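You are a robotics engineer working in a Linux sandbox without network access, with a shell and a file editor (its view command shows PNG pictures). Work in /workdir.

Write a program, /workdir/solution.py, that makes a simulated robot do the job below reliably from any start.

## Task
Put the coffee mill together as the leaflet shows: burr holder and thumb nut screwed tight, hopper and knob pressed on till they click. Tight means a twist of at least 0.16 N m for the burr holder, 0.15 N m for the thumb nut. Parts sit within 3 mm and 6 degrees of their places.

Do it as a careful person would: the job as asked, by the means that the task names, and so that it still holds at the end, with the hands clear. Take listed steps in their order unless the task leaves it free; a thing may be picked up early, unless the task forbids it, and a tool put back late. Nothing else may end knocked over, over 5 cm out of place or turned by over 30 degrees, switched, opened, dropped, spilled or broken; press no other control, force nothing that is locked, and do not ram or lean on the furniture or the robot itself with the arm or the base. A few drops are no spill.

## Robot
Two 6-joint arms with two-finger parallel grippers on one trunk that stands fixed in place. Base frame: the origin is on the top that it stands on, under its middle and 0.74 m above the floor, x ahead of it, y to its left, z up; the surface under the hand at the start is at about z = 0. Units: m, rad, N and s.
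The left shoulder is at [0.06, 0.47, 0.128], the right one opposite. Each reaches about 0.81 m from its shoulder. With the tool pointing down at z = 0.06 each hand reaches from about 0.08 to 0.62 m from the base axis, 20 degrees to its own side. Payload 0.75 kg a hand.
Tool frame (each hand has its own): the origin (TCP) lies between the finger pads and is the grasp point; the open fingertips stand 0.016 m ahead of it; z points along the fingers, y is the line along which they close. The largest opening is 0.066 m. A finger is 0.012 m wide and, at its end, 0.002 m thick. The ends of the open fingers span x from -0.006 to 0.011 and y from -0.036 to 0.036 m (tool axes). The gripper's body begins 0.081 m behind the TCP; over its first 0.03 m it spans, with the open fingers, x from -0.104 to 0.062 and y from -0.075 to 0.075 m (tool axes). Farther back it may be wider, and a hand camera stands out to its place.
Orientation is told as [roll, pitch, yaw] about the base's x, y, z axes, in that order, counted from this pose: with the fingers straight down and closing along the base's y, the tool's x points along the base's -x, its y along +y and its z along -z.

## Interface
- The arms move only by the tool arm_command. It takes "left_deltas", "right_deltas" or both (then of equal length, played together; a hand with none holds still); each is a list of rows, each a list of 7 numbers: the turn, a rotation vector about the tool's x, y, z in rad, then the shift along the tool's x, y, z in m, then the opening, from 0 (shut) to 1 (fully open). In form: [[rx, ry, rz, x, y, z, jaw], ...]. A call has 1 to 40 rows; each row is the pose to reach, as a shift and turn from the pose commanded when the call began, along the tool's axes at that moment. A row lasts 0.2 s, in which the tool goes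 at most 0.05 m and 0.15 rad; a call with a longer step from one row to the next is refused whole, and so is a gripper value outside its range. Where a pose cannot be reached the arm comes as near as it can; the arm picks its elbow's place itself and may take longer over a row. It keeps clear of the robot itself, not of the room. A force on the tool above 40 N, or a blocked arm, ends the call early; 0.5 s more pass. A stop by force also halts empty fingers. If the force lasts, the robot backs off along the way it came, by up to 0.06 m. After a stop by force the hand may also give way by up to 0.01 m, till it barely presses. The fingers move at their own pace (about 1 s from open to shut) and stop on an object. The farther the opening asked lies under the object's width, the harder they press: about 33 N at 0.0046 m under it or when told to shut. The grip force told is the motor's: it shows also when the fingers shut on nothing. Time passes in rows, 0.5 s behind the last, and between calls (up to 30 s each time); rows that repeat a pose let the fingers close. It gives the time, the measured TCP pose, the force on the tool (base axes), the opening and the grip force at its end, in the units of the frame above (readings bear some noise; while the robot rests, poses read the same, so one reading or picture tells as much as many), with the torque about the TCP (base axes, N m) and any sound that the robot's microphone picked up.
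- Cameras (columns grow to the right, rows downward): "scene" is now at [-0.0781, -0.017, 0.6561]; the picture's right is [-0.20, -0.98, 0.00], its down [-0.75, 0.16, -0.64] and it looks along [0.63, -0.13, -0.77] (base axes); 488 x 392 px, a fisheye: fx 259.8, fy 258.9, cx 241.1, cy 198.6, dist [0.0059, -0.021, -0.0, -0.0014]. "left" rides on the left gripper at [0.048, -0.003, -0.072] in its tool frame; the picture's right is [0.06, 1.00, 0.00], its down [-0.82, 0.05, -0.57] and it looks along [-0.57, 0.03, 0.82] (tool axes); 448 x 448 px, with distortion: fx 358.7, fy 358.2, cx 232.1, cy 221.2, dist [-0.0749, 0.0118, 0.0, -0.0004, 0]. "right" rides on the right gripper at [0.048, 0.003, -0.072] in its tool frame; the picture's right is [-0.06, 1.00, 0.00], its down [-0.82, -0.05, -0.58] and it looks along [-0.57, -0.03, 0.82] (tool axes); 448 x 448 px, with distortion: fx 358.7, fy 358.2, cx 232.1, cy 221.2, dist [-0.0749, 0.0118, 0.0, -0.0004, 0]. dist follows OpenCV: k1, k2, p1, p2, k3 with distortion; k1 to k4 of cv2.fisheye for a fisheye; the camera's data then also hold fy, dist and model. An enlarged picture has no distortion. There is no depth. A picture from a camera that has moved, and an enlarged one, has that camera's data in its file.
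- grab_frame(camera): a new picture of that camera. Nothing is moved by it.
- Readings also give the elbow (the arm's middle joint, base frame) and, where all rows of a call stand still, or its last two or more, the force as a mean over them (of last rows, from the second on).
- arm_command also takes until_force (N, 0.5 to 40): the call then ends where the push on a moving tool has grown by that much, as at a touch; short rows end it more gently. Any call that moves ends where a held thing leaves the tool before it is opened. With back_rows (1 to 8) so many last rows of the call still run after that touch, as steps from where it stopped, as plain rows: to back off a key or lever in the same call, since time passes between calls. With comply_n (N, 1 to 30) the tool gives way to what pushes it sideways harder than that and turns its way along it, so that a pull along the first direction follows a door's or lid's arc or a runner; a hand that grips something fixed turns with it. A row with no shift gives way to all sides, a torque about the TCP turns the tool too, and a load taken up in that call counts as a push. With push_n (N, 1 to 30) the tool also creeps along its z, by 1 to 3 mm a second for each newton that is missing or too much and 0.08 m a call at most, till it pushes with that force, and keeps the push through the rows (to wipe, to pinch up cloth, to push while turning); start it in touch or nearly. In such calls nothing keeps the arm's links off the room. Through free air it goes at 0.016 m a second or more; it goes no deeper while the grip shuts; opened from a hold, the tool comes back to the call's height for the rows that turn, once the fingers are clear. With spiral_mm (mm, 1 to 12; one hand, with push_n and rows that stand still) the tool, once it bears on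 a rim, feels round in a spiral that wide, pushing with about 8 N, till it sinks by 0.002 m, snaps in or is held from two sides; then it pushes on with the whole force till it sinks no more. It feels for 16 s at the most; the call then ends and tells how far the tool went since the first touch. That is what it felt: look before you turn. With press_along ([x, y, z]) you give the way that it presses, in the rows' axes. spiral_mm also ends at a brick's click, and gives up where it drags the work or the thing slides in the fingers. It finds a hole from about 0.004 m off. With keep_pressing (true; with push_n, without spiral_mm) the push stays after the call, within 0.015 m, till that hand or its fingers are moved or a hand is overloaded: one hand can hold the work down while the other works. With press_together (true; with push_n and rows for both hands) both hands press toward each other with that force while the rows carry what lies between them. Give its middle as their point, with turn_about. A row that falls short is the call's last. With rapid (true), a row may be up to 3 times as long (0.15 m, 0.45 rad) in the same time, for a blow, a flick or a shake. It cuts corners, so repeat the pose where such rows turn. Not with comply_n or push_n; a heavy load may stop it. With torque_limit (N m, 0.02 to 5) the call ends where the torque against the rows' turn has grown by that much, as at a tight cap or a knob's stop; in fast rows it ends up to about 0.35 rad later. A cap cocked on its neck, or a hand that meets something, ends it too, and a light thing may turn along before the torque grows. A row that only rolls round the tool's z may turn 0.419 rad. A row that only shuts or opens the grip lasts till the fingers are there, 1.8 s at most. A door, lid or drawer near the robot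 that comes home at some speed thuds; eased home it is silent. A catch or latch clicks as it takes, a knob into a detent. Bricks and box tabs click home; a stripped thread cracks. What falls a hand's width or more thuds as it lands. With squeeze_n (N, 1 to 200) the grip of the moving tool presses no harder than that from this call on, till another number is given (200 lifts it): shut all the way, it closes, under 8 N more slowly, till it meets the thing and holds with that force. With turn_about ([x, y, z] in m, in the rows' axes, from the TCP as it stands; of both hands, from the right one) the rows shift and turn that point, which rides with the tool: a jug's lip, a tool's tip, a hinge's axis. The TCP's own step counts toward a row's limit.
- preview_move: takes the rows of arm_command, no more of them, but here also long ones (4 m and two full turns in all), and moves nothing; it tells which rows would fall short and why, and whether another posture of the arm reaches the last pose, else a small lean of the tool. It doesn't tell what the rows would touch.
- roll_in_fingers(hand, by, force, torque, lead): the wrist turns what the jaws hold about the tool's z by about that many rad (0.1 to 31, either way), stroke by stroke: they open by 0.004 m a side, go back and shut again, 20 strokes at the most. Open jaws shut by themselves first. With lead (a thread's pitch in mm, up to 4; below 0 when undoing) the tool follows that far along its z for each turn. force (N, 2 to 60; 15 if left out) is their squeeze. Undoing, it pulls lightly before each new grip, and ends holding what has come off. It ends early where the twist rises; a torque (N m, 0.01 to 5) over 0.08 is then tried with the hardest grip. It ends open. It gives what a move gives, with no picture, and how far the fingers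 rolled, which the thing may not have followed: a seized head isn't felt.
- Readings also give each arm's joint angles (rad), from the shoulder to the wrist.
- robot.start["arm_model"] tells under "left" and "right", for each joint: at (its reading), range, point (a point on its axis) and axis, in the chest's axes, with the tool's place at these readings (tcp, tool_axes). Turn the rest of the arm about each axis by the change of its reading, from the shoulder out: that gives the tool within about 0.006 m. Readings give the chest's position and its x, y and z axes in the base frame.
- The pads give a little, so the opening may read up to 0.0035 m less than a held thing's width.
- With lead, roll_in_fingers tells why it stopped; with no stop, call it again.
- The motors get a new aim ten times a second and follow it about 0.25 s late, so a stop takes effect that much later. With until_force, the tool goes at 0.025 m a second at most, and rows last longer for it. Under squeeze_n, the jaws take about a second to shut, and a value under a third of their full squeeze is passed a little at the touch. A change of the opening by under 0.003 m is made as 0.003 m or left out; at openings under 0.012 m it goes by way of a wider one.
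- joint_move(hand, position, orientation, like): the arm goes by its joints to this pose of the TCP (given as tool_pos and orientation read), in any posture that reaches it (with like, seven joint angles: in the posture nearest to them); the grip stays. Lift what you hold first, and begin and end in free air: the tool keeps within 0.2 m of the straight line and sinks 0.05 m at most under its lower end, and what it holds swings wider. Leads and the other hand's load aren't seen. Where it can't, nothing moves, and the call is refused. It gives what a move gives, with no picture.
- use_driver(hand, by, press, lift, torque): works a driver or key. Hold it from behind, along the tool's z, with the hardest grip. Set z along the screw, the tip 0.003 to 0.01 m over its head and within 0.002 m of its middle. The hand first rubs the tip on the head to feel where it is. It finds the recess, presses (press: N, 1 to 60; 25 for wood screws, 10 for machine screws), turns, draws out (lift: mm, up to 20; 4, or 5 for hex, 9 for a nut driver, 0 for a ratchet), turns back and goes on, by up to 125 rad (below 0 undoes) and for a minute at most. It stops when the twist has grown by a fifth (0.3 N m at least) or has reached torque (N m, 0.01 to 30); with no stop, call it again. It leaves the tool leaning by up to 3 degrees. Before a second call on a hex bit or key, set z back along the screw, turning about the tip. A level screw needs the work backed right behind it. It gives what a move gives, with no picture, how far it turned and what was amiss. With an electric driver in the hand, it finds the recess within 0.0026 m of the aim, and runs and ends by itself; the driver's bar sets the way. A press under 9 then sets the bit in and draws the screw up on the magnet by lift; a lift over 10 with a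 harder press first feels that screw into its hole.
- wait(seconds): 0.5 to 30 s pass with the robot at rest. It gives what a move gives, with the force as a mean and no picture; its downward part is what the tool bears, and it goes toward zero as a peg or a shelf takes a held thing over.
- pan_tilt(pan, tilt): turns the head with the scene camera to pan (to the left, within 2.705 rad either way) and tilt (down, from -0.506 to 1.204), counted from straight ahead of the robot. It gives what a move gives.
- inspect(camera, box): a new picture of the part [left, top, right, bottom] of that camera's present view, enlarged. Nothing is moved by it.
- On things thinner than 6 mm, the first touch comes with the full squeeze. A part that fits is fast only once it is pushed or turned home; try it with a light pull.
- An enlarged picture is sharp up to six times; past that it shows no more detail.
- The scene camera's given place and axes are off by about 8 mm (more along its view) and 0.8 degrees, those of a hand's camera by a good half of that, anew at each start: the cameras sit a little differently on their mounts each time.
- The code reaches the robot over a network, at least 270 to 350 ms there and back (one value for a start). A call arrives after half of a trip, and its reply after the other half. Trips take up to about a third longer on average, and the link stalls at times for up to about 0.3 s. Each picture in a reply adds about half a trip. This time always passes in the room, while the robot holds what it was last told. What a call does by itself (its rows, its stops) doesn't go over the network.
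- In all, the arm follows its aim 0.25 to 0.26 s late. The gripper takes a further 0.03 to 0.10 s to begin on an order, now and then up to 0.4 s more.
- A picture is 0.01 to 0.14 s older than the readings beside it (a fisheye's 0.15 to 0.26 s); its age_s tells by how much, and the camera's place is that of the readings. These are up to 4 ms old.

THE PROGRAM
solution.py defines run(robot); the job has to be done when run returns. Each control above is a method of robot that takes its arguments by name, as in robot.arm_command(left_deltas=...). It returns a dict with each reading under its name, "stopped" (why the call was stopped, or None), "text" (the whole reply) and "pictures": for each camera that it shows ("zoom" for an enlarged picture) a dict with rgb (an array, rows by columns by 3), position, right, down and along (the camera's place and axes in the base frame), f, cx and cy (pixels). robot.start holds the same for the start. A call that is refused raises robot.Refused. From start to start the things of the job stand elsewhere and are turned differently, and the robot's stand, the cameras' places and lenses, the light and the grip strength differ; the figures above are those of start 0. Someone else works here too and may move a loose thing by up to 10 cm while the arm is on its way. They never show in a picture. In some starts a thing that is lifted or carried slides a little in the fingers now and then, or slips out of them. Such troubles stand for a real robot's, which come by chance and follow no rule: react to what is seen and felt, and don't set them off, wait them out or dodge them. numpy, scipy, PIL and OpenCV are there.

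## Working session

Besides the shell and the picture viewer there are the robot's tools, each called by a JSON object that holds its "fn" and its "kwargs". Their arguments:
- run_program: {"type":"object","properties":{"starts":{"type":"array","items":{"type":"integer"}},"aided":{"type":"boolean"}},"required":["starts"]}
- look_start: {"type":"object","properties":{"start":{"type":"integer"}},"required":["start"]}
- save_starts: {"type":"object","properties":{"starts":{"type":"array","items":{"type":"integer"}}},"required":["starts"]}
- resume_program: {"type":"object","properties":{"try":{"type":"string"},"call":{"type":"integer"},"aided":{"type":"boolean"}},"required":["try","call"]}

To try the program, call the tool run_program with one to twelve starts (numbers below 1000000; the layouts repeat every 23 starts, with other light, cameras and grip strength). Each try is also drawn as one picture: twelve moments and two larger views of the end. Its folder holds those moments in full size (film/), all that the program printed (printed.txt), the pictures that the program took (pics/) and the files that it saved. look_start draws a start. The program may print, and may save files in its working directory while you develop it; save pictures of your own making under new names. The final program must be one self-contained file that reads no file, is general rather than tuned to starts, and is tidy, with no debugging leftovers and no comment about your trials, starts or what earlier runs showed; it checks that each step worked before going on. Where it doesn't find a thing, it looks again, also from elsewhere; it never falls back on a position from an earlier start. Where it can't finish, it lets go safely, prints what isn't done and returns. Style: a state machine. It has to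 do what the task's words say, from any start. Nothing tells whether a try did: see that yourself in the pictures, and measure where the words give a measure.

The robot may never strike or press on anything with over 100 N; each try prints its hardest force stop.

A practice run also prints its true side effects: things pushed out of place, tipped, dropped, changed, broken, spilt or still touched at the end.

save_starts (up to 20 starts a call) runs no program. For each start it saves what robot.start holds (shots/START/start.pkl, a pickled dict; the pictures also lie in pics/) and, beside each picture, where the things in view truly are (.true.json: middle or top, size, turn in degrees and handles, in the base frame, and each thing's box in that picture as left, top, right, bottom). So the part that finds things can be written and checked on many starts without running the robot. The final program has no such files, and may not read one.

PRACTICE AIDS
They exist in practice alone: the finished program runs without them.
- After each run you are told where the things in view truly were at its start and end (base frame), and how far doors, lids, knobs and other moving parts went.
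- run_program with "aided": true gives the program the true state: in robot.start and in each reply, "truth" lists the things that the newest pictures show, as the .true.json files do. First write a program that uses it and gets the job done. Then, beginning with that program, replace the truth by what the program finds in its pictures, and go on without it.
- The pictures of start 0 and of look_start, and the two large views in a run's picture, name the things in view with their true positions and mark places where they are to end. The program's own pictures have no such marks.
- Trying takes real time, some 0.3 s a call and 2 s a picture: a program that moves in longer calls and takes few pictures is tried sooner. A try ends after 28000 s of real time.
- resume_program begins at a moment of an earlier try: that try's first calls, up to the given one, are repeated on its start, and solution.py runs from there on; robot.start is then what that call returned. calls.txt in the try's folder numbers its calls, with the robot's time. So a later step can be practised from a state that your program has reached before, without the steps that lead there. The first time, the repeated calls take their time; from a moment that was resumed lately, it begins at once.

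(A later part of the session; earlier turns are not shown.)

```bash
cd /workdir; cat src/30_belief.py
```

```text
# ------------------------------------------------- what is known of poses

def slack(across=0.0, along=0.0, lean=0.0, spin=0.0):
    """Standard deviations of a pose in mm and degrees, across and along its parent's z."""
    return np.array([across * MM, across * MM, along * MM, lean * DEG, lean * DEG, spin * DEG])


class Frame:
    """A pose in its parent's axes. The belief holds how far it may be off."""

    def __init__(self, belief, parent, local, doubt, shape=None):
        self.belief, self.shape, self.slot = belief, shape, belief.enrol(self)
        self.place(parent, local, doubt)

    def place(self, parent, local, doubt):
        self.parent, self.value = parent, local
        self.belief.cov[self.slot, :] = self.belief.cov[:, self.slot] = 0
        self.loosen(doubt)

    def attach(self, parent, doubt):
        self.place(parent, parent.pose().inverse() @ self.pose() if parent else self.pose(), doubt)

    def loosen(self, doubt):
        self.belief.cov[self.slot, self.slot] += np.diag(np.square(doubt))

    def tie(self, local, doubt):
        """Takes in that the frame is known to lie at this pose; all that was measured with it follows."""
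        information, miss = np.zeros(len(self.belief.cov)), np.zeros(len(self.belief.cov))
        information[self.slot] = 1 / np.square(doubt)
        miss[self.slot] = np.r_[local.p - self.value.p, turn_vector(local.R @ self.value.R.T)]
        self.belief.cov = self.belief.step(np.diag(information), information * miss, 0 * miss)[1]

    def pose(self):
        return self.parent.pose() @ self.value if self.parent else self.value

    def nudge(self, step):
        self.value = Pose(turn(step[3:]) @ self.value.R, self.value.p + step[:3])

    def twists(self):
        axes = self.parent.pose().R if self.parent else np.eye(3)
        return np.block([[axes, np.cross(self.pose().p, axes.T).T], [np.zeros((3, 3)), axes]])

    def motion(self):
        """How the frame moves (shift at the base's origin, turn) with each unknown of the belief."""
        motion = self.parent.motion() if self.parent else np.zeros((6, len(self.belief.cov)))
        motion[:, self.slot] = self.twists()
        return motion


class Belief:
    """A Kalman filter over joint offsets, camera mounts and the poses of the parts."""

    def __init__(self):
        self.frames, self.cov = [], np.zeros((0, 0))

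    def enrol(self, frame):
        self.frames.append(frame)
        self.cov = np.pad(self.cov, (0, 6))
        return slice(len(self.cov) - 6, len(self.cov))

    def snapshot(self):
        return [f.value for f in self.frames], self.cov.copy()

    def restore(self, snapshot):
        for frame, value in zip(self.frames, snapshot[0]):
            frame.value = value
        self.cov = snapshot[1].copy()

    def step(self, information, pull, moved):
        """One Gauss-Newton step from the offset moved; gives the new offset and its covariance."""
        cov = np.linalg.solve(np.eye(len(self.cov)) + self.cov @ information, self.cov)
        offset = cov @ (pull + information @ moved)
        for frame in self.frames:
            frame.nudge((offset - moved)[frame.slot])
        return offset, (cov + cov.T) / 2

    def bodies(self):
        return [f for f in self.frames if f.shape is not None]


# ------------------------------------------------------------- pictures

FINEST_PIXEL = 0.2 * MM


class View:
    """One picture, taken by a camera whose pose is a frame of the belief."""

    def __init__(self, picture, camera, aim=np.eye(3)):
        self.camera, self.belief, self.aim = camera, camera.belief, Pose(aim)
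        self.rgb = np.asarray(picture['rgb'])
        self.smooth = cv2.GaussianBlur(self.rgb.astype(np.float32), (0, 0), 0.8)
        self.focal = np.array([picture['f'], picture.get('fy', picture['f'])])
        self.centre = np.array([picture['cx'], picture['cy']])
        self.dist = np.array(picture.get('dist', np.zeros(5)), float)
        self.fisheye = picture.get('model') == 'fisheye'
        self.size = np.array(self.rgb.shape[1::-1])
        self.grain = None

    def pose(self):
        return self.camera.pose() @ self.aim

    def project(self, points):
        k = self.dist
        if self.fisheye:
            r = np.maximum(np.hypot(points[:, 0], points[:, 1]), 1e-9)
            a = np.arctan2(r, points[:, 2])
            xy = points[:, :2] * (a * np.polyval([*k[3::-1], 1], a * a) / r)[:, None]
        else:
            xy = np.clip(points[:, :2] / np.maximum(points[:, 2:], 1e-4), -1.5, 1.5)
            (x, y), s = xy.T, (xy * xy).sum(1)
            xy = xy * (1 + k[0] * s + k[1] * s * s)[:, None] + np.c_[
                2 * k[2] * x * y + k[3] * (s + 2 * x * x), k[2] * (s + 2 * y * y) + 2 * k[3] * x * y]
        return xy * self.focal + self.centre

    def pixel(self, points):
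        return self.project(self.pose().local(np.atleast_2d(points)))

    def on_level(self, pixels, z):
        """The points at height z that these pixels show."""
        goal = (np.atleast_2d(pixels) - self.centre) / self.focal
        rays = np.c_[goal, np.ones(len(goal))]
        for _ in range(12):
            rays[:, :2] += goal - (self.project(rays) - self.centre) / self.focal
        pose = self.pose()
        rays = rays @ pose.R.T
        return pose.p + rays * ((z - pose.p[2]) / np.minimum(rays[:, 2:], -1e-3))

    def inside(self, pixels, margin=3):
        return np.all((pixels > margin) & (pixels < self.size - 1 - margin), axis=-1)

    def sample(self, pixels, image=None):
        pixels = pixels.astype(np.float32)
        return cv2.remap(self.smooth if image is None else image, pixels[..., 0], pixels[..., 1], cv2.INTER_LINEAR,
                         borderMode=cv2.BORDER_REPLICATE)

    def hidden(self, points, skip=None):
        eye, hidden = self.pose().p, np.zeros(len(points), bool)
        for body in self.belief.bodies():
            if body is not skip and not hidden.all():
                pose = body.pose()
                hidden[~hidden] = body.shape.hides(pose.local(points[~hidden]), pose.local(eye))
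        return hidden

    def edges(self, body, spacing=4.0):
        """The body's visible edge points: in its own frame, as pixels, and their normals in the picture."""
        pose = body.pose()
        eye = pose.local(self.pose().p)
        points, tangents = body.shape.outline(eye, spacing * np.linalg.norm(eye) / self.focal[0])
        keep = self.inside(self.pixel(pose.world(points)))
        if body is not self.camera.parent:
            keep[keep] = ~self.hidden(pose.world(points[keep]))
        points, tangents = points[keep], tangents[keep]
        pixels = self.pixel(pose.world(points))
        along = unit(self.pixel(pose.world(points + 1e-5 * tangents)) - pixels)
        return points, pixels, np.c_[-along[:, 1], along[:, 0]]

    def nearest_edges(self, pixels, normals, reach):
        """Along each normal: how far off the nearest clear edge lies, and how clear it is (0 to 1)."""
        s = np.arange(-np.ceil(reach) - 2, np.ceil(reach) + 2.1, 0.5)
        along = np.c_[normals[:, 1], -normals[:, 0]]
        strip = sum(self.sample((pixels + k * along)[:, None] + s[:, None] * normals[:, None]) for k in (-1.3, 0, 1.3))
        slope, s = np.linalg.norm(strip[:, 2:] - strip[:, :-2], axis=2), s[1:-1]
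        contrast = slope / (np.linalg.norm(strip[:, 1:-1], axis=2) + 75)
        contrast[:, [0, -1]] = 0
        contrast[:, 1:-1] *= (slope[:, 1:-1] >= slope[:, :-2]) & (slope[:, 1:-1] > slope[:, 2:])
        merit = np.minimum(contrast, 0.06) * np.exp(-0.5 * (s / (0.7 * reach)) ** 2)
        k, i = np.arange(len(pixels)), np.clip(merit.argmax(1), 1, len(s) - 2)
        a, b, c = slope[k, i - 1], slope[k, i], slope[k, i + 1]
        offset = s[i] + 0.5 * np.clip(0.5 * (a - c) / np.minimum(a - 2 * b + c, -1e-6), -1, 1)
        return offset, np.clip((contrast[k, i] - 0.012) / 0.035, 0, 1)

    def sensitivity(self, body, points, normals):
        """How each point moves along its normal in the picture with each unknown of the belief."""
        pose = self.pose()
        pixels = self.project(pose.local(points))
        d = np.stack([((self.project(pose.local(points + 1e-5 * e)) - pixels) * normals).sum(1) / 1e-5
                      for e in np.eye(3)], 1)
        return pixels, np.c_[d, np.cross(points, d)] @ (body.motion() - self.camera.motion())

    def fit(self, bodies, start=None, reaches=(4, 3, 2, 1.5), noise=1.6):
        """Corrects the belief till the bodies' edges lie on the picture's edges."""
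        belief = self.belief
        moved, cov = np.zeros(len(belief.cov)) if start is None else start, belief.cov
        for reach in reaches:
            matches = []
            for body in bodies:
                points, pixels, normals = self.edges(body)
                if len(points) >= 6:
                    offset, clear = self.nearest_edges(pixels, normals, reach)
                    matches.append((body, points, pixels + offset[:, None] * normals, normals, clear))
            for _ in range(3 if matches else 0):
                information, pull = 0, 0
                for body, points, goals, normals, clear in matches:
                    pixels, J = self.sensitivity(body, body.pose().world(points), normals)
                    miss = ((goals - pixels) * normals).sum(1)
                    weight = clear / (1 + (miss / (0.4 * reach)) ** 2) ** 2 / noise ** 2
                    # A shape is never exact: its outline may be a little too large or shifted as a whole.
                    bias = np.c_[0.005 * ((pixels - pixels.mean(0)) * normals).sum(1), 0.25 * normals]
                    leak = np.linalg.solve(np.eye(3) + bias.T * weight @ bias, bias.T * weight)
                    gain = J.T * weight - J.T * weight @ bias @ leak
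                    information, pull = information + gain @ J, pull + gain @ miss
                moved, cov = belief.step(information, pull, moved)
        belief.cov = cov

    def agreement(self, body):
        """The share of the body's visible edges that the picture shows."""
        _, pixels, normals = self.edges(body)
        if len(pixels) < 10:
            return 0.0
        offset, clear = self.nearest_edges(pixels, normals, 2)
        return float(np.mean(np.minimum(2 * clear, 1) * (np.abs(offset) < 1.1)))

    def match_map(self, pixels, normals, radius):
        """How well edges with these normals fit the picture, for each shift up to radius."""
        if self.grain is None:
            image = cv2.GaussianBlur(self.smooth, (0, 0), 0.7)
            gx, gy = cv2.Sobel(image, cv2.CV_32F, 1, 0) / 8, cv2.Sobel(image, cv2.CV_32F, 0, 1) / 8
            a, b = (gx * gx - gy * gy).sum(2), 2 * (gx * gy).sum(2)
            power = np.hypot(a, b) + 1e-9
            gain = np.tanh(np.sqrt(power) / (np.linalg.norm(image, axis=2) + 25) / 0.05) / power
            self.grain = [cv2.GaussianBlur(c * gain, (0, 0), 1.0) for c in (a, b)]
        a, b = (np.pad(c, radius) for c in self.grain)
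        score = np.zeros((2 * radius + 1,) * 2, np.float32)
        for (u, v), (nx, ny) in zip(np.round(pixels).astype(int), normals):
            window = np.s_[v:v + 2 * radius + 1, u:u + 2 * radius + 1]
            score += np.float32(nx * nx - ny * ny) * a[window] + np.float32(2 * nx * ny) * b[window]
        return score / len(pixels)

    def seek(self, body, tries=4):
        """Searches the picture for the body as far as the belief leaves open; gives the agreement found."""
        belief, start = self.belief, self.belief.snapshot()
        points, pixels, normals = self.edges(body, 3.0)
        if len(points) < 10:
            return 0.0
        middle = points.mean(0)

        def middle_sensitivity():
            return self.sensitivity(body, np.tile(body.pose().world(middle), (2, 1)), np.eye(2))

        # The outline shifts as a whole (searched by correlation) and deforms (searched mode by mode).
        shift = middle_sensitivity()[1]
        spread = shift @ belief.cov @ shift.T + np.eye(2)
        rest = belief.cov - belief.cov @ shift.T @ np.linalg.solve(spread, shift @ belief.cov)
        J = self.sensitivity(body, body.pose().world(points), normals)[1]
        values, vectors = np.linalg.eigh(rest)
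        root = vectors * np.sqrt(np.maximum(values, 0))
        _, sizes, modes = np.linalg.svd(J @ root / np.sqrt(len(J)), full_matrices=False)
        counts = np.minimum((2.2 * sizes[:3] / 1.6 + 0.3).astype(int), (5, 3, 1)[:len(sizes)])
        grid = np.stack(np.meshgrid(*[np.linspace(-2.2, 2.2, 2 * n + 1) if n else [0.0] for n in counts]), -1)
        radius = int(np.clip(3.5 * np.sqrt(np.linalg.eigvalsh(spread)[-1]), 4, 130))
        shifts = np.stack(np.meshgrid(*[np.arange(-radius, radius + 1)] * 2), -1)
        unlikely = np.einsum('...i,ij,...j', shifts, np.linalg.inv(spread), shifts)
        candidates = []
        for amounts in grid.reshape(-1, len(counts)):
            if amounts @ amounts > 7:
                continue
            step = root @ (amounts @ modes[:len(counts)])
            for frame in belief.frames:
                frame.nudge(step[frame.slot])
            _, pixels, normals = self.edges(body, 4.0)
            if len(pixels) >= 10:
                score = self.match_map(pixels, normals, radius) - 0.004 * (unlikely + amounts @ amounts)
                best = np.unravel_index(score.argmax(), score.shape)
                candidates.append((score[best], step, np.diag(middle_sensitivity()[0]) + shifts[best]))
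            belief.restore(start)
        results = []
        for _, step, goal in sorted(candidates, key=lambda c: -c[0])[:tries]:
            for frame in belief.frames:
                frame.nudge(step[frame.slot])
            for _ in range(2):
                now, shift = middle_sensitivity()
                move = belief.cov @ shift.T @ np.linalg.solve(spread, goal - np.diag(now))
                for frame in belief.frames:
                    frame.nudge(move[frame.slot])
                step = step + move
            self.fit([body], start=step)
            results.append((self.agreement(body), belief.snapshot()))
            belief.restore(start)
        if not results:
            return 0.0
        agreement, best = max(results, key=lambda r: r[0])
        belief.restore(best)
        return agreement


def picture_pose(picture):
    axes = np.c_[picture['right'], picture['down'], picture['along']]
    return Pose(Rotation.from_matrix(axes).as_matrix(), picture['position'])


class Camera(Frame):
    """A camera on its mount. carrier is what it rides on, as the robot reads it."""

    def __init__(self, belief, link, name, parent, carrier, picture, doubt):
        self.link, self.name, self.lens, self.carrier = link, name, picture, carrier
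        self.nominal = carrier.inverse() @ picture_pose(picture)
        super().__init__(belief, parent, self.nominal, doubt)

    def look(self, points=None, margin=0.0):
        """A new picture; with points, enlarged to show them and a margin (m) around."""
        if points is not None:
            whole = View(self.lens, self)
            pixels, depth = whole.pixel(points), np.linalg.norm(points - self.pose().p, axis=1).min()
            scale = whole.focal[0] / depth
            share = max(*((np.ptp(pixels, axis=0) + 2 * margin * scale) / whole.size), scale * FINEST_PIXEL, 1 / 6)
            if share < 0.8:
                half = share * whole.size / 2
                middle = np.clip((pixels.min(0) + pixels.max(0)) / 2, half, whole.size - half)
                box = [int(v) for v in (*(middle - half), *(middle + half))]
                picture = self.link.call('inspect', camera=self.name, box=box)['pictures']['zoom']
                aim = (self.carrier @ self.nominal).R.T @ picture_pose(picture).R
                return View(picture, self, aim if np.linalg.norm(turn_vector(aim)) > 0.7 * DEG else np.eye(3))
        return View(self.link.call('grab_frame', camera=self.name)['pictures'][self.name], self)
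```

```bash
cd /workdir; cat src/40_arm.py
```

```text
# ------------------------------------------------------------------ arms

JOINTS = [0, 1, 3, 4, 5, 6]
FULL_OPENING = 0.066
TIP = 16 * MM
PLAY = slack(1.0, 1.6, 0.4, 0.35)
STRETCHED_ELBOW, STRAIGHT_WRIST, ROLL_RANGE = 0.33, 0.25, 2.88
STIFFNESS = np.array([200, 225, 360, 50, 50, 12])


def read_pose(reply, side):
    angles = Rotation.from_euler('xyz', reply[side + '_orientation']).as_matrix()
    return Pose(angles @ FINGERS_DOWN, reply[side + '_tool_pos'])


class Arm(Frame):
    """An arm. Its unknowns are the offsets of its joints; tool and camera hang on it as frames."""

    def __init__(self, belief, link, side):
        self.link, self.side, self.sign = link, side, 1 if side == 'left' else -1
        model, start = link.start['arm_model'][side], link.start
        chest = Pose(np.array(start['chest axes']).T, start['chest position'])
        self.zero = np.array(model['at'])[JOINTS]
        self.limits = np.array(model['range'])[JOINTS] + [0.06, -0.06]
        self.limits[2, 0] = STRETCHED_ELBOW
        self.axes = unit(np.array(model['axis'])[JOINTS] @ chest.R.T)
        self.pivots = chest.world(np.array(model['point'])[JOINTS])
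        self.home = chest @ Pose(Rotation.from_matrix(np.array(model['tool_axes']).T).as_matrix(), model['tcp'])
        self.shoulder = self.pivots[1]
        super().__init__(belief, None, np.zeros(6), np.array([0.5, 0.6, 0.6, 1.4, 1.2, 3.0]) * DEG)
        self.read = self.aim = read_pose(start, side)
        self.q = np.array(start[side + '_joint angles'])[JOINTS]
        self.trim = np.zeros((2, 6))
        self.jaw, self.width, self.load = 1.0, start[side + '_grip_width'], None
        self.tool = Frame(belief, self, Pose(), PLAY, hand_shape(self.width))
        self.camera = Camera(belief, link, side, self.tool, self.read, start['pictures'][side], slack(4.5, 5, 0.3, 0.3))

    def chain(self, q):
        """The joints' axes, points on them, and the tool's pose at the angles q."""
        moved, axes, pivots = Pose(), [], []
        for axis, pivot, R in zip(self.axes, self.pivots, turn(self.axes * (q - self.zero)[:, None])):
            axes.append(moved.R @ axis)
            pivots.append(moved.world(pivot))
            moved = moved @ Pose(R, pivot - R @ pivot)
        return np.array(axes), np.array(pivots), moved @ self.home

    def solve(self, goal, q):
        """The angles nearest to q that give the pose, or None."""
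        for _ in range(25):
            axes, pivots, pose = self.chain(q)
            miss = np.r_[goal.p - pose.p, 0.2 * turn_vector(goal.R @ pose.R.T)]
            if np.linalg.norm(miss) < 1e-6:
                return q
            J = np.vstack([np.cross(axes, pose.p - pivots).T, 0.2 * axes.T])
            step = np.linalg.solve(J.T @ J + 1e-6 * np.eye(6), J.T @ miss)
            q = q + step / max(1.0, np.abs(step).max() / 0.4)
        return None

    def pose(self):
        return self.chain(self.q + self.value)[2]

    def tool_at(self, q):
        return self.chain(q + self.value)[2] @ self.tool.value

    def nudge(self, step):
        self.value = self.value + step

    def twists(self):
        axes, pivots, _ = self.chain(self.q + self.value)
        return np.vstack([np.cross(pivots, axes).T, axes.T])

    def update(self, reply):
        """Takes in new readings. What was known of the tool's play fades as the arm moves."""
        read, told = read_pose(reply, self.side), np.array(reply[self.side + '_joint angles'])[JOINTS]
        way = np.linalg.norm(read.p - self.read.p) / 0.15 + np.linalg.norm(turn_vector(read.R @ self.read.R.T)) / 1.5
        q = self.solve(read, told)
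        self.read, self.camera.carrier, self.q = read, read, told if q is None else q
        kept = np.exp(-way - 0.03 * min(way / 0.005, 1))
        self.tool.value = Pose().towards(self.tool.value, kept)
        self.belief.cov[self.tool.slot, :] *= kept
        self.belief.cov[:, self.tool.slot] *= kept
        self.tool.loosen(PLAY * np.sqrt(1 - kept ** 2))
        width = reply[self.side + '_grip_width']
        if abs(width - self.width) > 0.2 * MM:
            self.width, self.tool.shape = width, hand_shape(width)

    def angles_for(self, goal, near=None):
        """The joint readings at which the tool truly has this pose, or None where it is out of reach.

        The wrist bends down for a tool that points down, and up for a level one.
        """
        bend = 1 if goal.axis[2] < -0.4 else -1
        if near is None:
            waist = -self.sign * bearing(goal.p - 0.2 * goal.axis - self.shoulder)
            near = np.array([waist, 0.1, 1.4, 0, 1.6, 0] if bend > 0 else [waist, -0.2, 2.6, 0, -0.85, 0])
            axes, _, pose = self.chain(near)
            swung = turn_between(pose.axis, goal.axis) @ pose.R
            near[5] = turn_vector(goal.R @ swung.T) @ goal.axis * (axes[5] @ pose.axis)
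        q = self.solve(goal @ self.tool.value.inverse(), near + self.value)
        if q is None:
            return None
        q = q - self.value
        fits = np.all((q > self.limits[:, 0]) & (q < self.limits[:, 1])) and bend * q[4] > STRAIGHT_WRIST
        return q if fits else None

    def is_level(self):
        return self.q[4] < 0

    def lag(self, q, heading):
        """How far the aim must lie off q against weight and friction, for joints that go this way (-1 to 1)."""
        _, pivots, pose = self.chain(q)
        reach = np.linalg.norm((pose.p - 0.11 * pose.axis - pivots[1])[:2]) - 0.4
        sag = np.array([0, -20 - 60 * reach, -6.5, 0, 0, 0]) * 1e-3
        band = np.array([2.3, 16 + 36 * reach, 6.5, 2.8, 3.5, 3.2]) * 1e-3
        low, high = sag - band + self.trim[0], sag + band + self.trim[1]
        return (high + low) / 2 + heading * np.maximum(high - low, 0) / 2

    def strain(self, q, push):
        """How far the aim must lie off q for the tool to push down with this force."""
        axes, pivots, pose = self.chain(q)
        return np.cross(axes, pose.p - pivots) @ -UP * (push + min(push, 3.0)) / STIFFNESS

    def command(self, rows, aim, **options):
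        """Sends rows that end at aim, and tells whether all of them ran."""
        reply = self.link.call('arm_command', **{self.side + '_deltas': [[*row, self.jaw] for row in rows]}, **options)
        self.aim = aim
        whole = not reply['stopped'] and 'out of reach' not in reply['text']
        if not whole:
            self.swing(self.q)
        if self.load and self.width < self.load.width - 4 * MM:
            lost, self.load = self.load, None
            lost.forget()
            raise Trouble(f'the {lost.name} has left the {self.side} hand')
        return whole

    def rows(self, aims):
        rows, last = [], self.aim
        for aim in aims:
            n = int(max(np.linalg.norm(aim.p - last.p) / 0.048, np.linalg.norm(turn_vector(aim.R @ last.R.T)) / 0.145))
            for k in range(n + 1):
                step = self.aim.inverse() @ last.towards(aim, (k + 1) / (n + 1))
                rows.append([*turn_vector(step.R), *step.p])
            last = aim
        return rows

    def follow(self, path, push=None):
        """Goes through these joint angles, leading each joint against its friction, and comes to rest there.

        push is the downward force to hold; None says that the way is free, so that the friction can be learnt.
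        """
        aims, heading, turned = [], np.zeros(6), self.q.copy()
        for i, q in enumerate(path):
            ahead = path[min(i + 1, len(path) - 1)] - turned
            heading = np.where(np.abs(ahead) > 0.6e-3, np.sign(ahead), heading)
            turned = np.where(np.abs(ahead) > 0.6e-3, q, turned)
            aims.append(self.chain(q + self.lag(q, heading) + self.strain(q, push or 0))[2])
        aims += [aims[-1]] * 2 + [self.chain(q + self.lag(q, 0) + self.strain(q, push or 0))[2]]
        while aims:
            n = next((k for k in range(1, len(aims)) if np.linalg.norm(turn_vector(aims[k].R @ self.aim.R.T)) > 2.8),
                     len(aims))
            while n > 1 and len(self.rows(aims[:n])) > 40:
                n = min(n - 1, 36)
            if not self.command(self.rows(aims[:n]), aims[n - 1]):
                raise Trouble(f'the {self.side} arm was stopped on its way')
            aims = aims[n:]
        if push is None:
            self.trim[(heading > 0).astype(int), range(6)] += 0.7 * np.abs(heading) * np.clip(q - self.q, -6e-3, 6e-3)
            self.trim = np.clip(self.trim, -8e-3, 8e-3)

    def line(self, start, q, goal, step):
        """Joint angles along a straight way from the pose start (at q) to goal."""
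        end = self.angles_for(goal)
        if end is None:
            raise Trouble(f'the {self.side} hand cannot reach {np.round(goal.p, 3)}')
        roll = (end[5] - q[5]) * (self.chain(q)[0][5] @ start.axis)
        unrolled = goal @ Pose(about_z(-roll))
        angle = np.linalg.norm(turn_vector(unrolled.R @ start.R.T)) + abs(roll)
        n = int(max(np.linalg.norm(goal.p - start.p) / step, angle / 0.12)) + 1
        path = []
        for k in range(1, n + 1):
            guess = q + (end - q) / (n + 1 - k)
            found = self.angles_for(start.towards(unrolled, k / n) @ Pose(about_z(k / n * roll)), guess)
            q = guess if found is None else found
            path.append(q)
        return path

    def path(self, goals, step):
        """Joint angles along straight lines through these true poses, easing in at the end."""
        path, start, q = [], self.tool.pose(), self.q
        for goal in goals:
            path += self.line(start, q, goal, step)
            start, q = goal, path[-1]
        if len(path) > 3:
            path[-1:] = [path[-2] + (path[-1] - path[-2]) * share for share in (0.65, 0.92, 1.0)]
        return path

    def go(self, goal, step=0.015, push=None):
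        self.follow(self.path([goal], step), push)

    def settle(self, goal, within=0.7 * MM):
        """Corrects the tool's pose till it is as near to goal as asked."""
        for _ in range(3):
            miss = goal.inverse() @ self.tool.pose()
            if np.linalg.norm(miss.p * [1, 1, 0.6]) < within and np.linalg.norm(turn_vector(miss.R)) < 0.7 * DEG:
                break
            self.go(goal)

    def press(self, force):
        """Stays where it is and pushes down with this force."""
        self.follow([self.q] * 2, force)

    def roll(self, angle, rate=0.4, limit=None):
        """Turns the wrist alone, clockwise as seen from behind; tells whether it got there within the torque limit."""
        rows, options = int(abs(angle) / rate) + 1, {'torque_limit': limit} if limit else {}
        for steps in np.array_split(np.full(rows, angle / rows), int(max(abs(angle) / 3.0, rows / 38)) + 1):
            turns = np.cumsum([*steps, 0])
            whole = self.command([[0, 0, a, 0, 0, 0] for a in turns], self.aim @ Pose(about_z(turns[-1])), **options)
            if not whole or limit and np.sign(angle) * self.twist() > limit:
                return False
        return True

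    def roll_left(self, way):
        """How far the wrist can still turn clockwise (way 1) or back (way -1)."""
        return ROLL_RANGE + way * self.q[5]

    def swing(self, q):
        """Goes by the joints to these angles. This also ties the aim to a known pose."""
        aim = self.chain(q + self.lag(q, 0))[2]
        self.link.call('joint_move', hand=self.side, position=list(aim.p), like=list(np.insert(q, 2, 0.0)),
                       orientation=list(Rotation.from_matrix(aim.R @ FINGERS_DOWN).as_euler('xyz')))
        self.aim = aim

    def open(self, opening):
        """Opens the fingers this wide; 0 shuts them with all their force."""
        self.jaw = float(np.clip(opening / FULL_OPENING, 0, 1))
        self.command([[0] * 6] * 2, self.aim)

    def twist(self):
        """The torque with which the held thing resists a clockwise turn."""
        return self.link.reply[self.side + '_wrist_torque'][2]


class Link:
    """Passes calls to the robot, hands the readings to the arms and keeps what was heard."""

    def __init__(self, robot):
        self.robot, self.start, self.reply, self.arms, self.heard = robot, robot.start, robot.start, [], ''

    def call(self, name, **arguments):
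        try:
            reply = getattr(self.robot, name)(**arguments)
        except self.robot.Refused as refusal:
            raise Trouble(f'{name} was refused: {refusal}') from None
        self.heard += f" {reply['heard']}" if reply.get('heard') else ''
        if 'left_tool_pos' in reply:
            self.reply = reply
            for arm in self.arms:
                arm.update(reply)
        return reply
```

```bash
cd /workdir; cat src/50_bench.py src/60_finder.py
```

```text
# ---------------------------------------------------------------- parts

@dataclass
class Spec:
    """How a part is held and where it goes, in mm and degrees. Heights on the base are those of the part's foot."""
    tips: float  # height of the fingertips on the part
    width: float  # between the pads when it is held
    opening: float  # of the fingers on their way to it
    base: str  # the part that it goes on
    marks: tuple  # the parts to see it against
    gates: tuple  # heights at which it has to be lined up
    rest: float  # height when it is put on
    seat: float  # height when it is fastened
    skew: float = 90  # how far the grip may be turned from the part's x
    key: float = 0  # it fits every so many degrees (0: any way round)
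    x: float = 0  # of its place on the base
    sag: float = 4  # how far it may lean before it is fastened


SPECS = {
    'jar': Spec(63, 48.5, 66, '', (), (2,), 0, 0),
    'holder': Spec(18.5, 48.6, 66, 'jar', ('jar',), (72,), 65, 59, skew=50),
    'spindle': Spec(40, 9.5, 36, 'holder', ('holder',), (29,), 17, 17),
    'ring': Spec(13.5, 38.4, 54, 'holder', ('holder', 'spindle'), (100, 29), 17, 17, skew=35, key=180),
    'hopper': Spec(30, 57.8, 66, 'holder', ('holder', 'spindle'), (100, 58, 33), 18.3, 17.2),
    'crank': Spec(3, 17.9, 40, 'spindle', ('hopper', 'spindle'), (83, 70), 58, 58, skew=0, key=90, sag=12),
    'nut': Spec(3.5, 22.6, 38, 'spindle', ('hopper', 'crank', 'spindle'), (83,), 76, 70, sag=6),
    'knob': Spec(17, 26.6, 48, 'crank', ('crank',), (26,), 10, 6.3, x=79.6, sag=6),
}


class Part(Frame):
    """A part of the mill. It hangs on nothing while it lies about, else on a tool or on its base."""

    def __init__(self, belief, name, base):
        super().__init__(belief, None, Pose(), slack())
        self.name, self.spec, self.base, self.taken_at, self.fitted = name, SPECS[name], base, None, False
        self.width, self.height = self.spec.width * MM, SHAPES[name].cloud[:, 2].max()

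    def found(self, pose, doubt):
        self.shape = SHAPES[self.name]
        self.place(None, pose, doubt)

    def forget(self):
        self.shape = None
        self.place(None, self.pose(), slack())

    def cloud(self):
        return self.pose().world(SHAPES[self.name].cloud)

    def shake(self, share=1.0):
        """Allows for how it may have shifted since the last look."""
        if self.parent is None or self.fitted and self.name == 'jar':
            self.loosen(share * slack(0.3, 0, 0, 0.5))
        elif self.fitted:
            self.loosen(share * (slack(0.05, 0, 0.15, 0.7) if self.name in ('spindle', 'crank') else slack(spin=0.3)))
        else:
            self.loosen(share * slack(0.25, 0.3, 0.4, 0.5))

    def seating(self):
        """Its pose over its place on the base."""
        return (self.base.pose().inverse() @ self.pose()).shifted([-self.spec.x * MM, 0, 0])

    def over_place(self, height, spin):
        return self.base.pose() @ Pose(about_z(spin), (self.spec.x * MM, 0, height))

    def grip(self, spin, pitch=0.0, aside=0.0):
        """The tool's pose on the part; aside shifts the pads along the tool's x."""
        middle = (self.spec.tips + 4 + 5 * np.sin(pitch)) * MM * UP
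        return hand_pose(middle, spin, pitch) @ Pose(p=(-aside, 0, 4 * MM - TIP))

    def may_grip(self, spin):
        return abs(wrap(spin, np.pi)) <= self.spec.skew * DEG + 1e-6


# ------------------------------------------------------ handling the parts

LEAST_AGREEMENT, GOOD_AGREEMENT = 0.5, 0.68
WORK_AREA_DEPTH = 0.48


class Bench:
    """Two arms, the belief about the parts, and the ways to look at, take and carry them."""

    def __init__(self, robot):
        self.link, self.belief = Link(robot), Belief()
        self.arms = self.link.arms = [Arm(self.belief, self.link, side) for side in ('left', 'right')]
        self.spot, self.parts = Frame(self.belief, None, Pose(), slack()), {}
        for name, spec in SPECS.items():
            self.parts[name] = Part(self.belief, name, self.parts.get(spec.base, self.spot))
        self.rims = np.zeros((0, 3))

    def other(self, arm):
        return self.arms[arm is self.arms[0]]

    def loose_parts(self):
        return [part for part in self.parts.values() if part.parent is None]

    # Looking

    def confirm(self, view, part, shares=(0, 10)):
        """Fits the part to the picture, if need be allowing that it, its supports or the camera have moved."""
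        best = before = self.belief.snapshot()
        needed = LEAST_AGREEMENT
        for share in shares:
            moved = part
            while isinstance(moved, Part):
                moved.shake(share)
                moved = moved.parent
            if view.camera.parent:
                view.camera.parent.loosen(share / 6 * PLAY)
            score = view.seek(part)
            dev_score(part, score)  #DEV
            if score >= needed:
                best, needed = self.belief.snapshot(), score + 0.08
            self.belief.restore(before)
            if score > GOOD_AGREEMENT:
                break
        self.belief.restore(best)
        return best is not before

    def study(self, arm, parts, margin=6 * MM):
        """Looks at these parts with the arm's camera and corrects the belief; gives those that were seen."""
        view = arm.camera.look(np.vstack([part.cloud() for part in parts]), margin)
        for part in self.parts.values():
            part.shake()
        seen = [part for part in parts if self.confirm(view, part)]
        dev_view(self, view, parts)  #DEV
        return seen

    def calibrate_camera(self, arm):
        """Finds where the camera sits on the hand, from the fingers in its picture."""
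        view, start, results = arm.camera.look(), self.belief.snapshot(), []
        for depth in (0, 8 * MM, -8 * MM, 15 * MM, -15 * MM):
            arm.camera.nudge(np.r_[depth * arm.camera.nominal.axis, 0, 0, 0])
            results.append((view.seek(arm.tool, tries=6), self.belief.snapshot()))
            dev_score(arm.tool, results[-1][0])  #DEV
            self.belief.restore(start)
            if results[-1][0] > 0.93:
                break
        score, best = max(results, key=lambda result: result[0])
        if score < LEAST_AGREEMENT:
            raise Trouble(f'the {arm.side} camera does not show its fingers')
        self.belief.restore(best)
        dev_view(self, view, [arm.tool])  #DEV

    def looking_pose(self, arm, point, yaw, down, distance):
        """The tool's pose at which the camera looks at point, towards yaw and so far below the horizon."""
        tilt = np.arcsin(-arm.camera.nominal.axis[0])
        R = hand_pose(point, yaw, np.pi / 2 - down - tilt).R
        return self.within_reach(arm, Pose(R, point - R @ arm.camera.value.world([0, 0, distance])))

    # Moving

    def obstacles(self, *skipped):
        clouds = [body.pose().world(body.shape.cloud) for body in self.belief.bodies() if body not in skipped]
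        return np.vstack([self.rims, *clouds])

    def moving_cloud(self, arm):
        """The hand and its load, in the tool's frame."""
        load = [arm.load.value.world(arm.load.shape.cloud)] if arm.load else []
        return np.vstack([arm.tool.shape.cloud[::2], *load])

    def within_reach(self, arm, pose):
        """The pose, drawn towards the arm's shoulder as far as it has to be."""
        inwards = level(bearing(arm.shoulder - pose.p))
        for back in np.arange(0, 0.2, 0.005):
            if all(arm.angles_for(pose.shifted((back - spare) * inwards)) is not None for spare in (3 * MM, 0)):
                return pose.shifted(back * inwards)
        raise Trouble(f'the {arm.side} hand cannot get near {np.round(pose.p, 3)}')

    def travel(self, arm, goal):
        """Takes the tool to goal by the lowest arch that keeps clear of the parts and the other hand."""
        start, cloud, others = arm.tool.pose(), self.moving_cloud(arm), cKDTree(self.obstacles(arm.tool, arm.load))
        if np.linalg.norm(goal.p - start.p) < 3 * MM and np.allclose(goal.R, start.R, atol=0.02):
            return

        def gap(pose):
            return min(0.03, others.query(pose.world(cloud), distance_upper_bound=0.03)[0].min())

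        ends, ways = [(end.p, gap(end) - 3 * MM) for end in (start, goal)], []
        for height in max(start.p[2], goal.p[2]) + np.arange(0, 0.13, 0.025):
            try:
                corners = [self.within_reach(arm, end.shifted((height - end.p[2]) * UP))
                           for end in (start, goal) if end.p[2] < height - 8 * MM]
            except Trouble:
                continue
            path = arm.path([*corners, goal], 0.03)
            spare = min(gap(pose) - min(0.025, *(room + 0.2 * np.linalg.norm(pose.p - p) for p, room in ends))
                        for pose in map(arm.tool_at, path))
            ways.append((spare, path))
            if spare > 0:
                break
        spare, path = max(ways, key=lambda way: way[0], default=(-1, None))
        dev_log(self, 'travel', arm.side, len(ways), round(spare * 1000, 1), ps(goal))  #DEV
        if spare < -12 * MM:
            raise Trouble(f'the {arm.side} hand has no free way to {np.round(goal.p, 3)}')
        arm.follow(path)

    def withdraw(self, arm):
        """Draws the hand straight out from among the parts."""
        tool, others = arm.tool.pose(), self.obstacles(arm.load, *(a.tool for a in self.arms))
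        near = others[np.linalg.norm((others - tool.p)[:, :2], axis=1) < 0.05]
        if len(near) and arm.is_level():
            arm.go(tool.shifted(-0.055 * tool.axis), push=0)
        elif len(near):
            rise = near[:, 2].max() + 14 * MM - tool.world(self.moving_cloud(arm))[:, 2].min()
            if rise > 3 * MM:
                arm.go(self.within_reach(arm, tool.shifted(rise * UP)), step=0.01, push=0)

    def move(self, arm, goal):
        """Travels to goal; a change between a level and a downward hand is made beside the work."""
        if arm.is_level() != (goal.axis[2] > -0.4):
            yaw = -50 * DEG * arm.sign
            stages = [hand_pose(arm.shoulder * [1, 1, 0] + 0.27 * level(yaw) + 0.22 * UP, yaw, 35 * DEG),
                      level_pose(arm.shoulder * [1, 1, 0] + 0.34 * level(yaw) + 0.2 * UP, yaw, 0)]
            here, there = stages[::-1] if arm.is_level() else stages
            self.travel(arm, here)
            arm.swing(arm.angles_for(there))
        self.travel(arm, goal)

    def rest(self, arm):
        self.move(arm, hand_pose((0.32, 0.3 * arm.sign, 0.25), -0.6 * arm.sign))

    def watch(self, arm):
        """Takes the hand to where its camera sees the mill from the side."""
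        arm.jaw, middle = 1.0, self.spot.pose().p + 0.1 * UP
        self.move(arm, self.looking_pose(arm, middle, bearing(middle - arm.shoulder), 20 * DEG, 0.27))

    # Taking and letting go

    def plan_grip(self, part):
        """The arm, and its tool's pose on the part, that take it with room to spare and within reach."""
        pose, cloud = part.pose().upright(), hand_shape(part.spec.opening * MM).cloud
        others = cKDTree(self.obstacles(part, *(arm.tool for arm in self.arms)))
        rise, options = max(0.025, part.height - part.spec.tips * MM + 8 * MM), []
        for spin in filter(part.may_grip, np.arange(0, 360, 15) * DEG):
            for pitch in np.array([0, 15, 30]) * DEG:
                grip = part.grip(spin, pitch, 2 * MM)
                points = (pose @ grip).world(cloud)
                gap = min(others.query(points + z * UP, distance_upper_bound=0.02)[0].min() for z in (0, rise / 2))
                cost = (max(0, 15 * MM - gap) / (4 * MM)) ** 2 + pitch / (12 * DEG)
                cost += max(0, points[:, 0].max() - WORK_AREA_DEPTH) / 0.02
                for arm in self.arms if gap > 4.5 * MM else ():
                    out = (pose.p - arm.shoulder)[:2]
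                    turned = abs(wrap(pose.yaw + spin - bearing(out)))
                    options.append((cost + 0.3 * turned + np.linalg.norm(out) / 0.08, arm, grip))
        for _, arm, grip in sorted(options, key=lambda option: option[0]):
            spare = 8 * MM * level(bearing(pose.p - arm.shoulder))
            angles = [arm.angles_for((pose @ grip).shifted(shift)) for shift in (0, rise * UP + spare)]
            if all(q is not None and abs(q[5]) < ROLL_RANGE for q in angles):
                return arm, grip
        raise Trouble(f'no hand can take the {part.name}')

    def over_part(self, part, grip, clear):
        """The tool's pose above its grip on the part, the fingertips this far over the part's top."""
        return (part.pose().upright() @ grip).shifted((part.height - part.spec.tips * MM + clear) * UP)

    def take(self, arm, part, grip):
        """From above the part: lines the fingers up, lowers them round it and shuts them."""
        arm.go(self.over_part(part, grip, 6 * MM))
        for _ in range(3):
            if not self.study(arm, [part]):
                raise Trouble(f'the {part.name} is not under the {arm.side} hand')
            goal = self.over_part(part, grip, 6 * MM)
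            if np.linalg.norm((goal.p - arm.tool.pose().p)[:2]) < 1.5 * MM:
                break
            arm.go(goal)
        arm.go(part.pose().upright() @ grip, step=0.008)
        self.shut_on(arm, part, grip)

    def shut_on(self, arm, part, grip):
        self.study(arm, [part])
        arm.settle(part.pose().upright() @ grip)
        dev_miss(self, arm, part.pose().upright() @ grip, 'grip')  #DEV
        arm.open(0)
        dev_log(self, 'width', part.name, arm.width, self.link.reply[arm.side + '_gripper_force'])  #DEV
        if abs(arm.width - part.width) > 2.5 * MM:
            arm.open(part.spec.opening * MM)
            raise Trouble(f'the {arm.side} hand has missed the {part.name}')
        part.attach(arm.tool, slack(1, 0.5, 0.8, 2))
        arm.load, part.fitted = part, False

    def let_go(self, arm, base, opening=None):
        """Takes the strain off the held part and opens the fingers; from now on it hangs on base."""
        part = arm.load
        arm.press(0)
        arm.load = None
        part.attach(base, slack(0.7, 0.7, 0.7, 2))
        arm.open(opening or part.spec.opening * MM)


# ------------------------------------------------------ finding the parts

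TRAY_FLOOR, TRAY_RIM, TRAY_AREA = 4 * MM, 12 * MM, 0.18 ** 2


class Finder:
    """Finds the trays and the loose parts, with the head's camera or a hand's."""

    def __init__(self, bench):
        self.bench, self.belief, self.head, self.outlines = bench, bench.belief, None, []

    def aim_head(self):
        link = self.bench.link
        link.call('pan_tilt', pan=-0.2, tilt=1.0)
        picture = link.call('grab_frame', camera='scene')['pictures']['scene']
        self.head = Camera(self.belief, link, 'scene', None, Pose(), picture, slack(8, 10, 0.8, 0.8))

    def find_trays(self):
        view = self.head.look()
        red, green, blue = np.moveaxis(view.smooth, 2, 0)
        mask = (green > 1.2 * red + 3) & (green > 1.15 * blue + 3)
        self.outlines = []
        for contour in cv2.findContours(mask.astype(np.uint8), cv2.RETR_EXTERNAL, cv2.CHAIN_APPROX_NONE)[0]:
            pixels = cv2.convexHull(contour)[:, 0].astype(float)
            area = cv2.contourArea(view.on_level(pixels, TRAY_RIM)[:, :2].astype(np.float32))
            if 0.6 * TRAY_AREA < area < 1.5 * TRAY_AREA:
                self.outlines.append((view, pixels))
        dev_view(self.bench, view, [])  #DEV

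    def trays(self):
        """The corners of each tray's rim."""
        boxes = [cv2.boxPoints(cv2.minAreaRect(view.on_level(pixels, TRAY_RIM)[:, :2].astype(np.float32)))
                 for view, pixels in self.outlines]
        return [np.c_[box, np.full(4, TRAY_RIM)] for box in boxes]

    def rims(self):
        """Points along the outer and the inner edge of the trays' rims."""
        squares = [tray.mean(0) + share * (tray - tray.mean(0)) for tray in self.trays() for share in (1, 0.94)]
        return np.vstack([np.zeros((0, 3))] + [between(s[i - 1], s[i], 4 * MM) for s in squares for i in range(4)])

    def floor(self, point):
        inside = any(cv2.pointPolygonTest(tray[:, :2].astype(np.float32), tuple(point[:2]), False) > 0
                     for tray in self.trays())
        return TRAY_FLOOR if inside else 0.0

    def survey(self):
        """Looks the trays over with the head's camera, then the table, tile by tile, till all parts are found."""
        trays = [tray.mean(0) for tray in self.trays()]
        table = [np.array([x, y, 0]) for y in (-0.12, 0.12, -0.36, 0.36) for x in (0.34, 0.14)]
        for number, middle in enumerate(trays + table):
            if number >= len(trays) and all(part.shape for part in self.bench.loose_parts()):
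                break
            self.review(self.head.look(middle + circle(0.14, 0.02, 0.05)[0]))

    def review(self, view):
        pass
```

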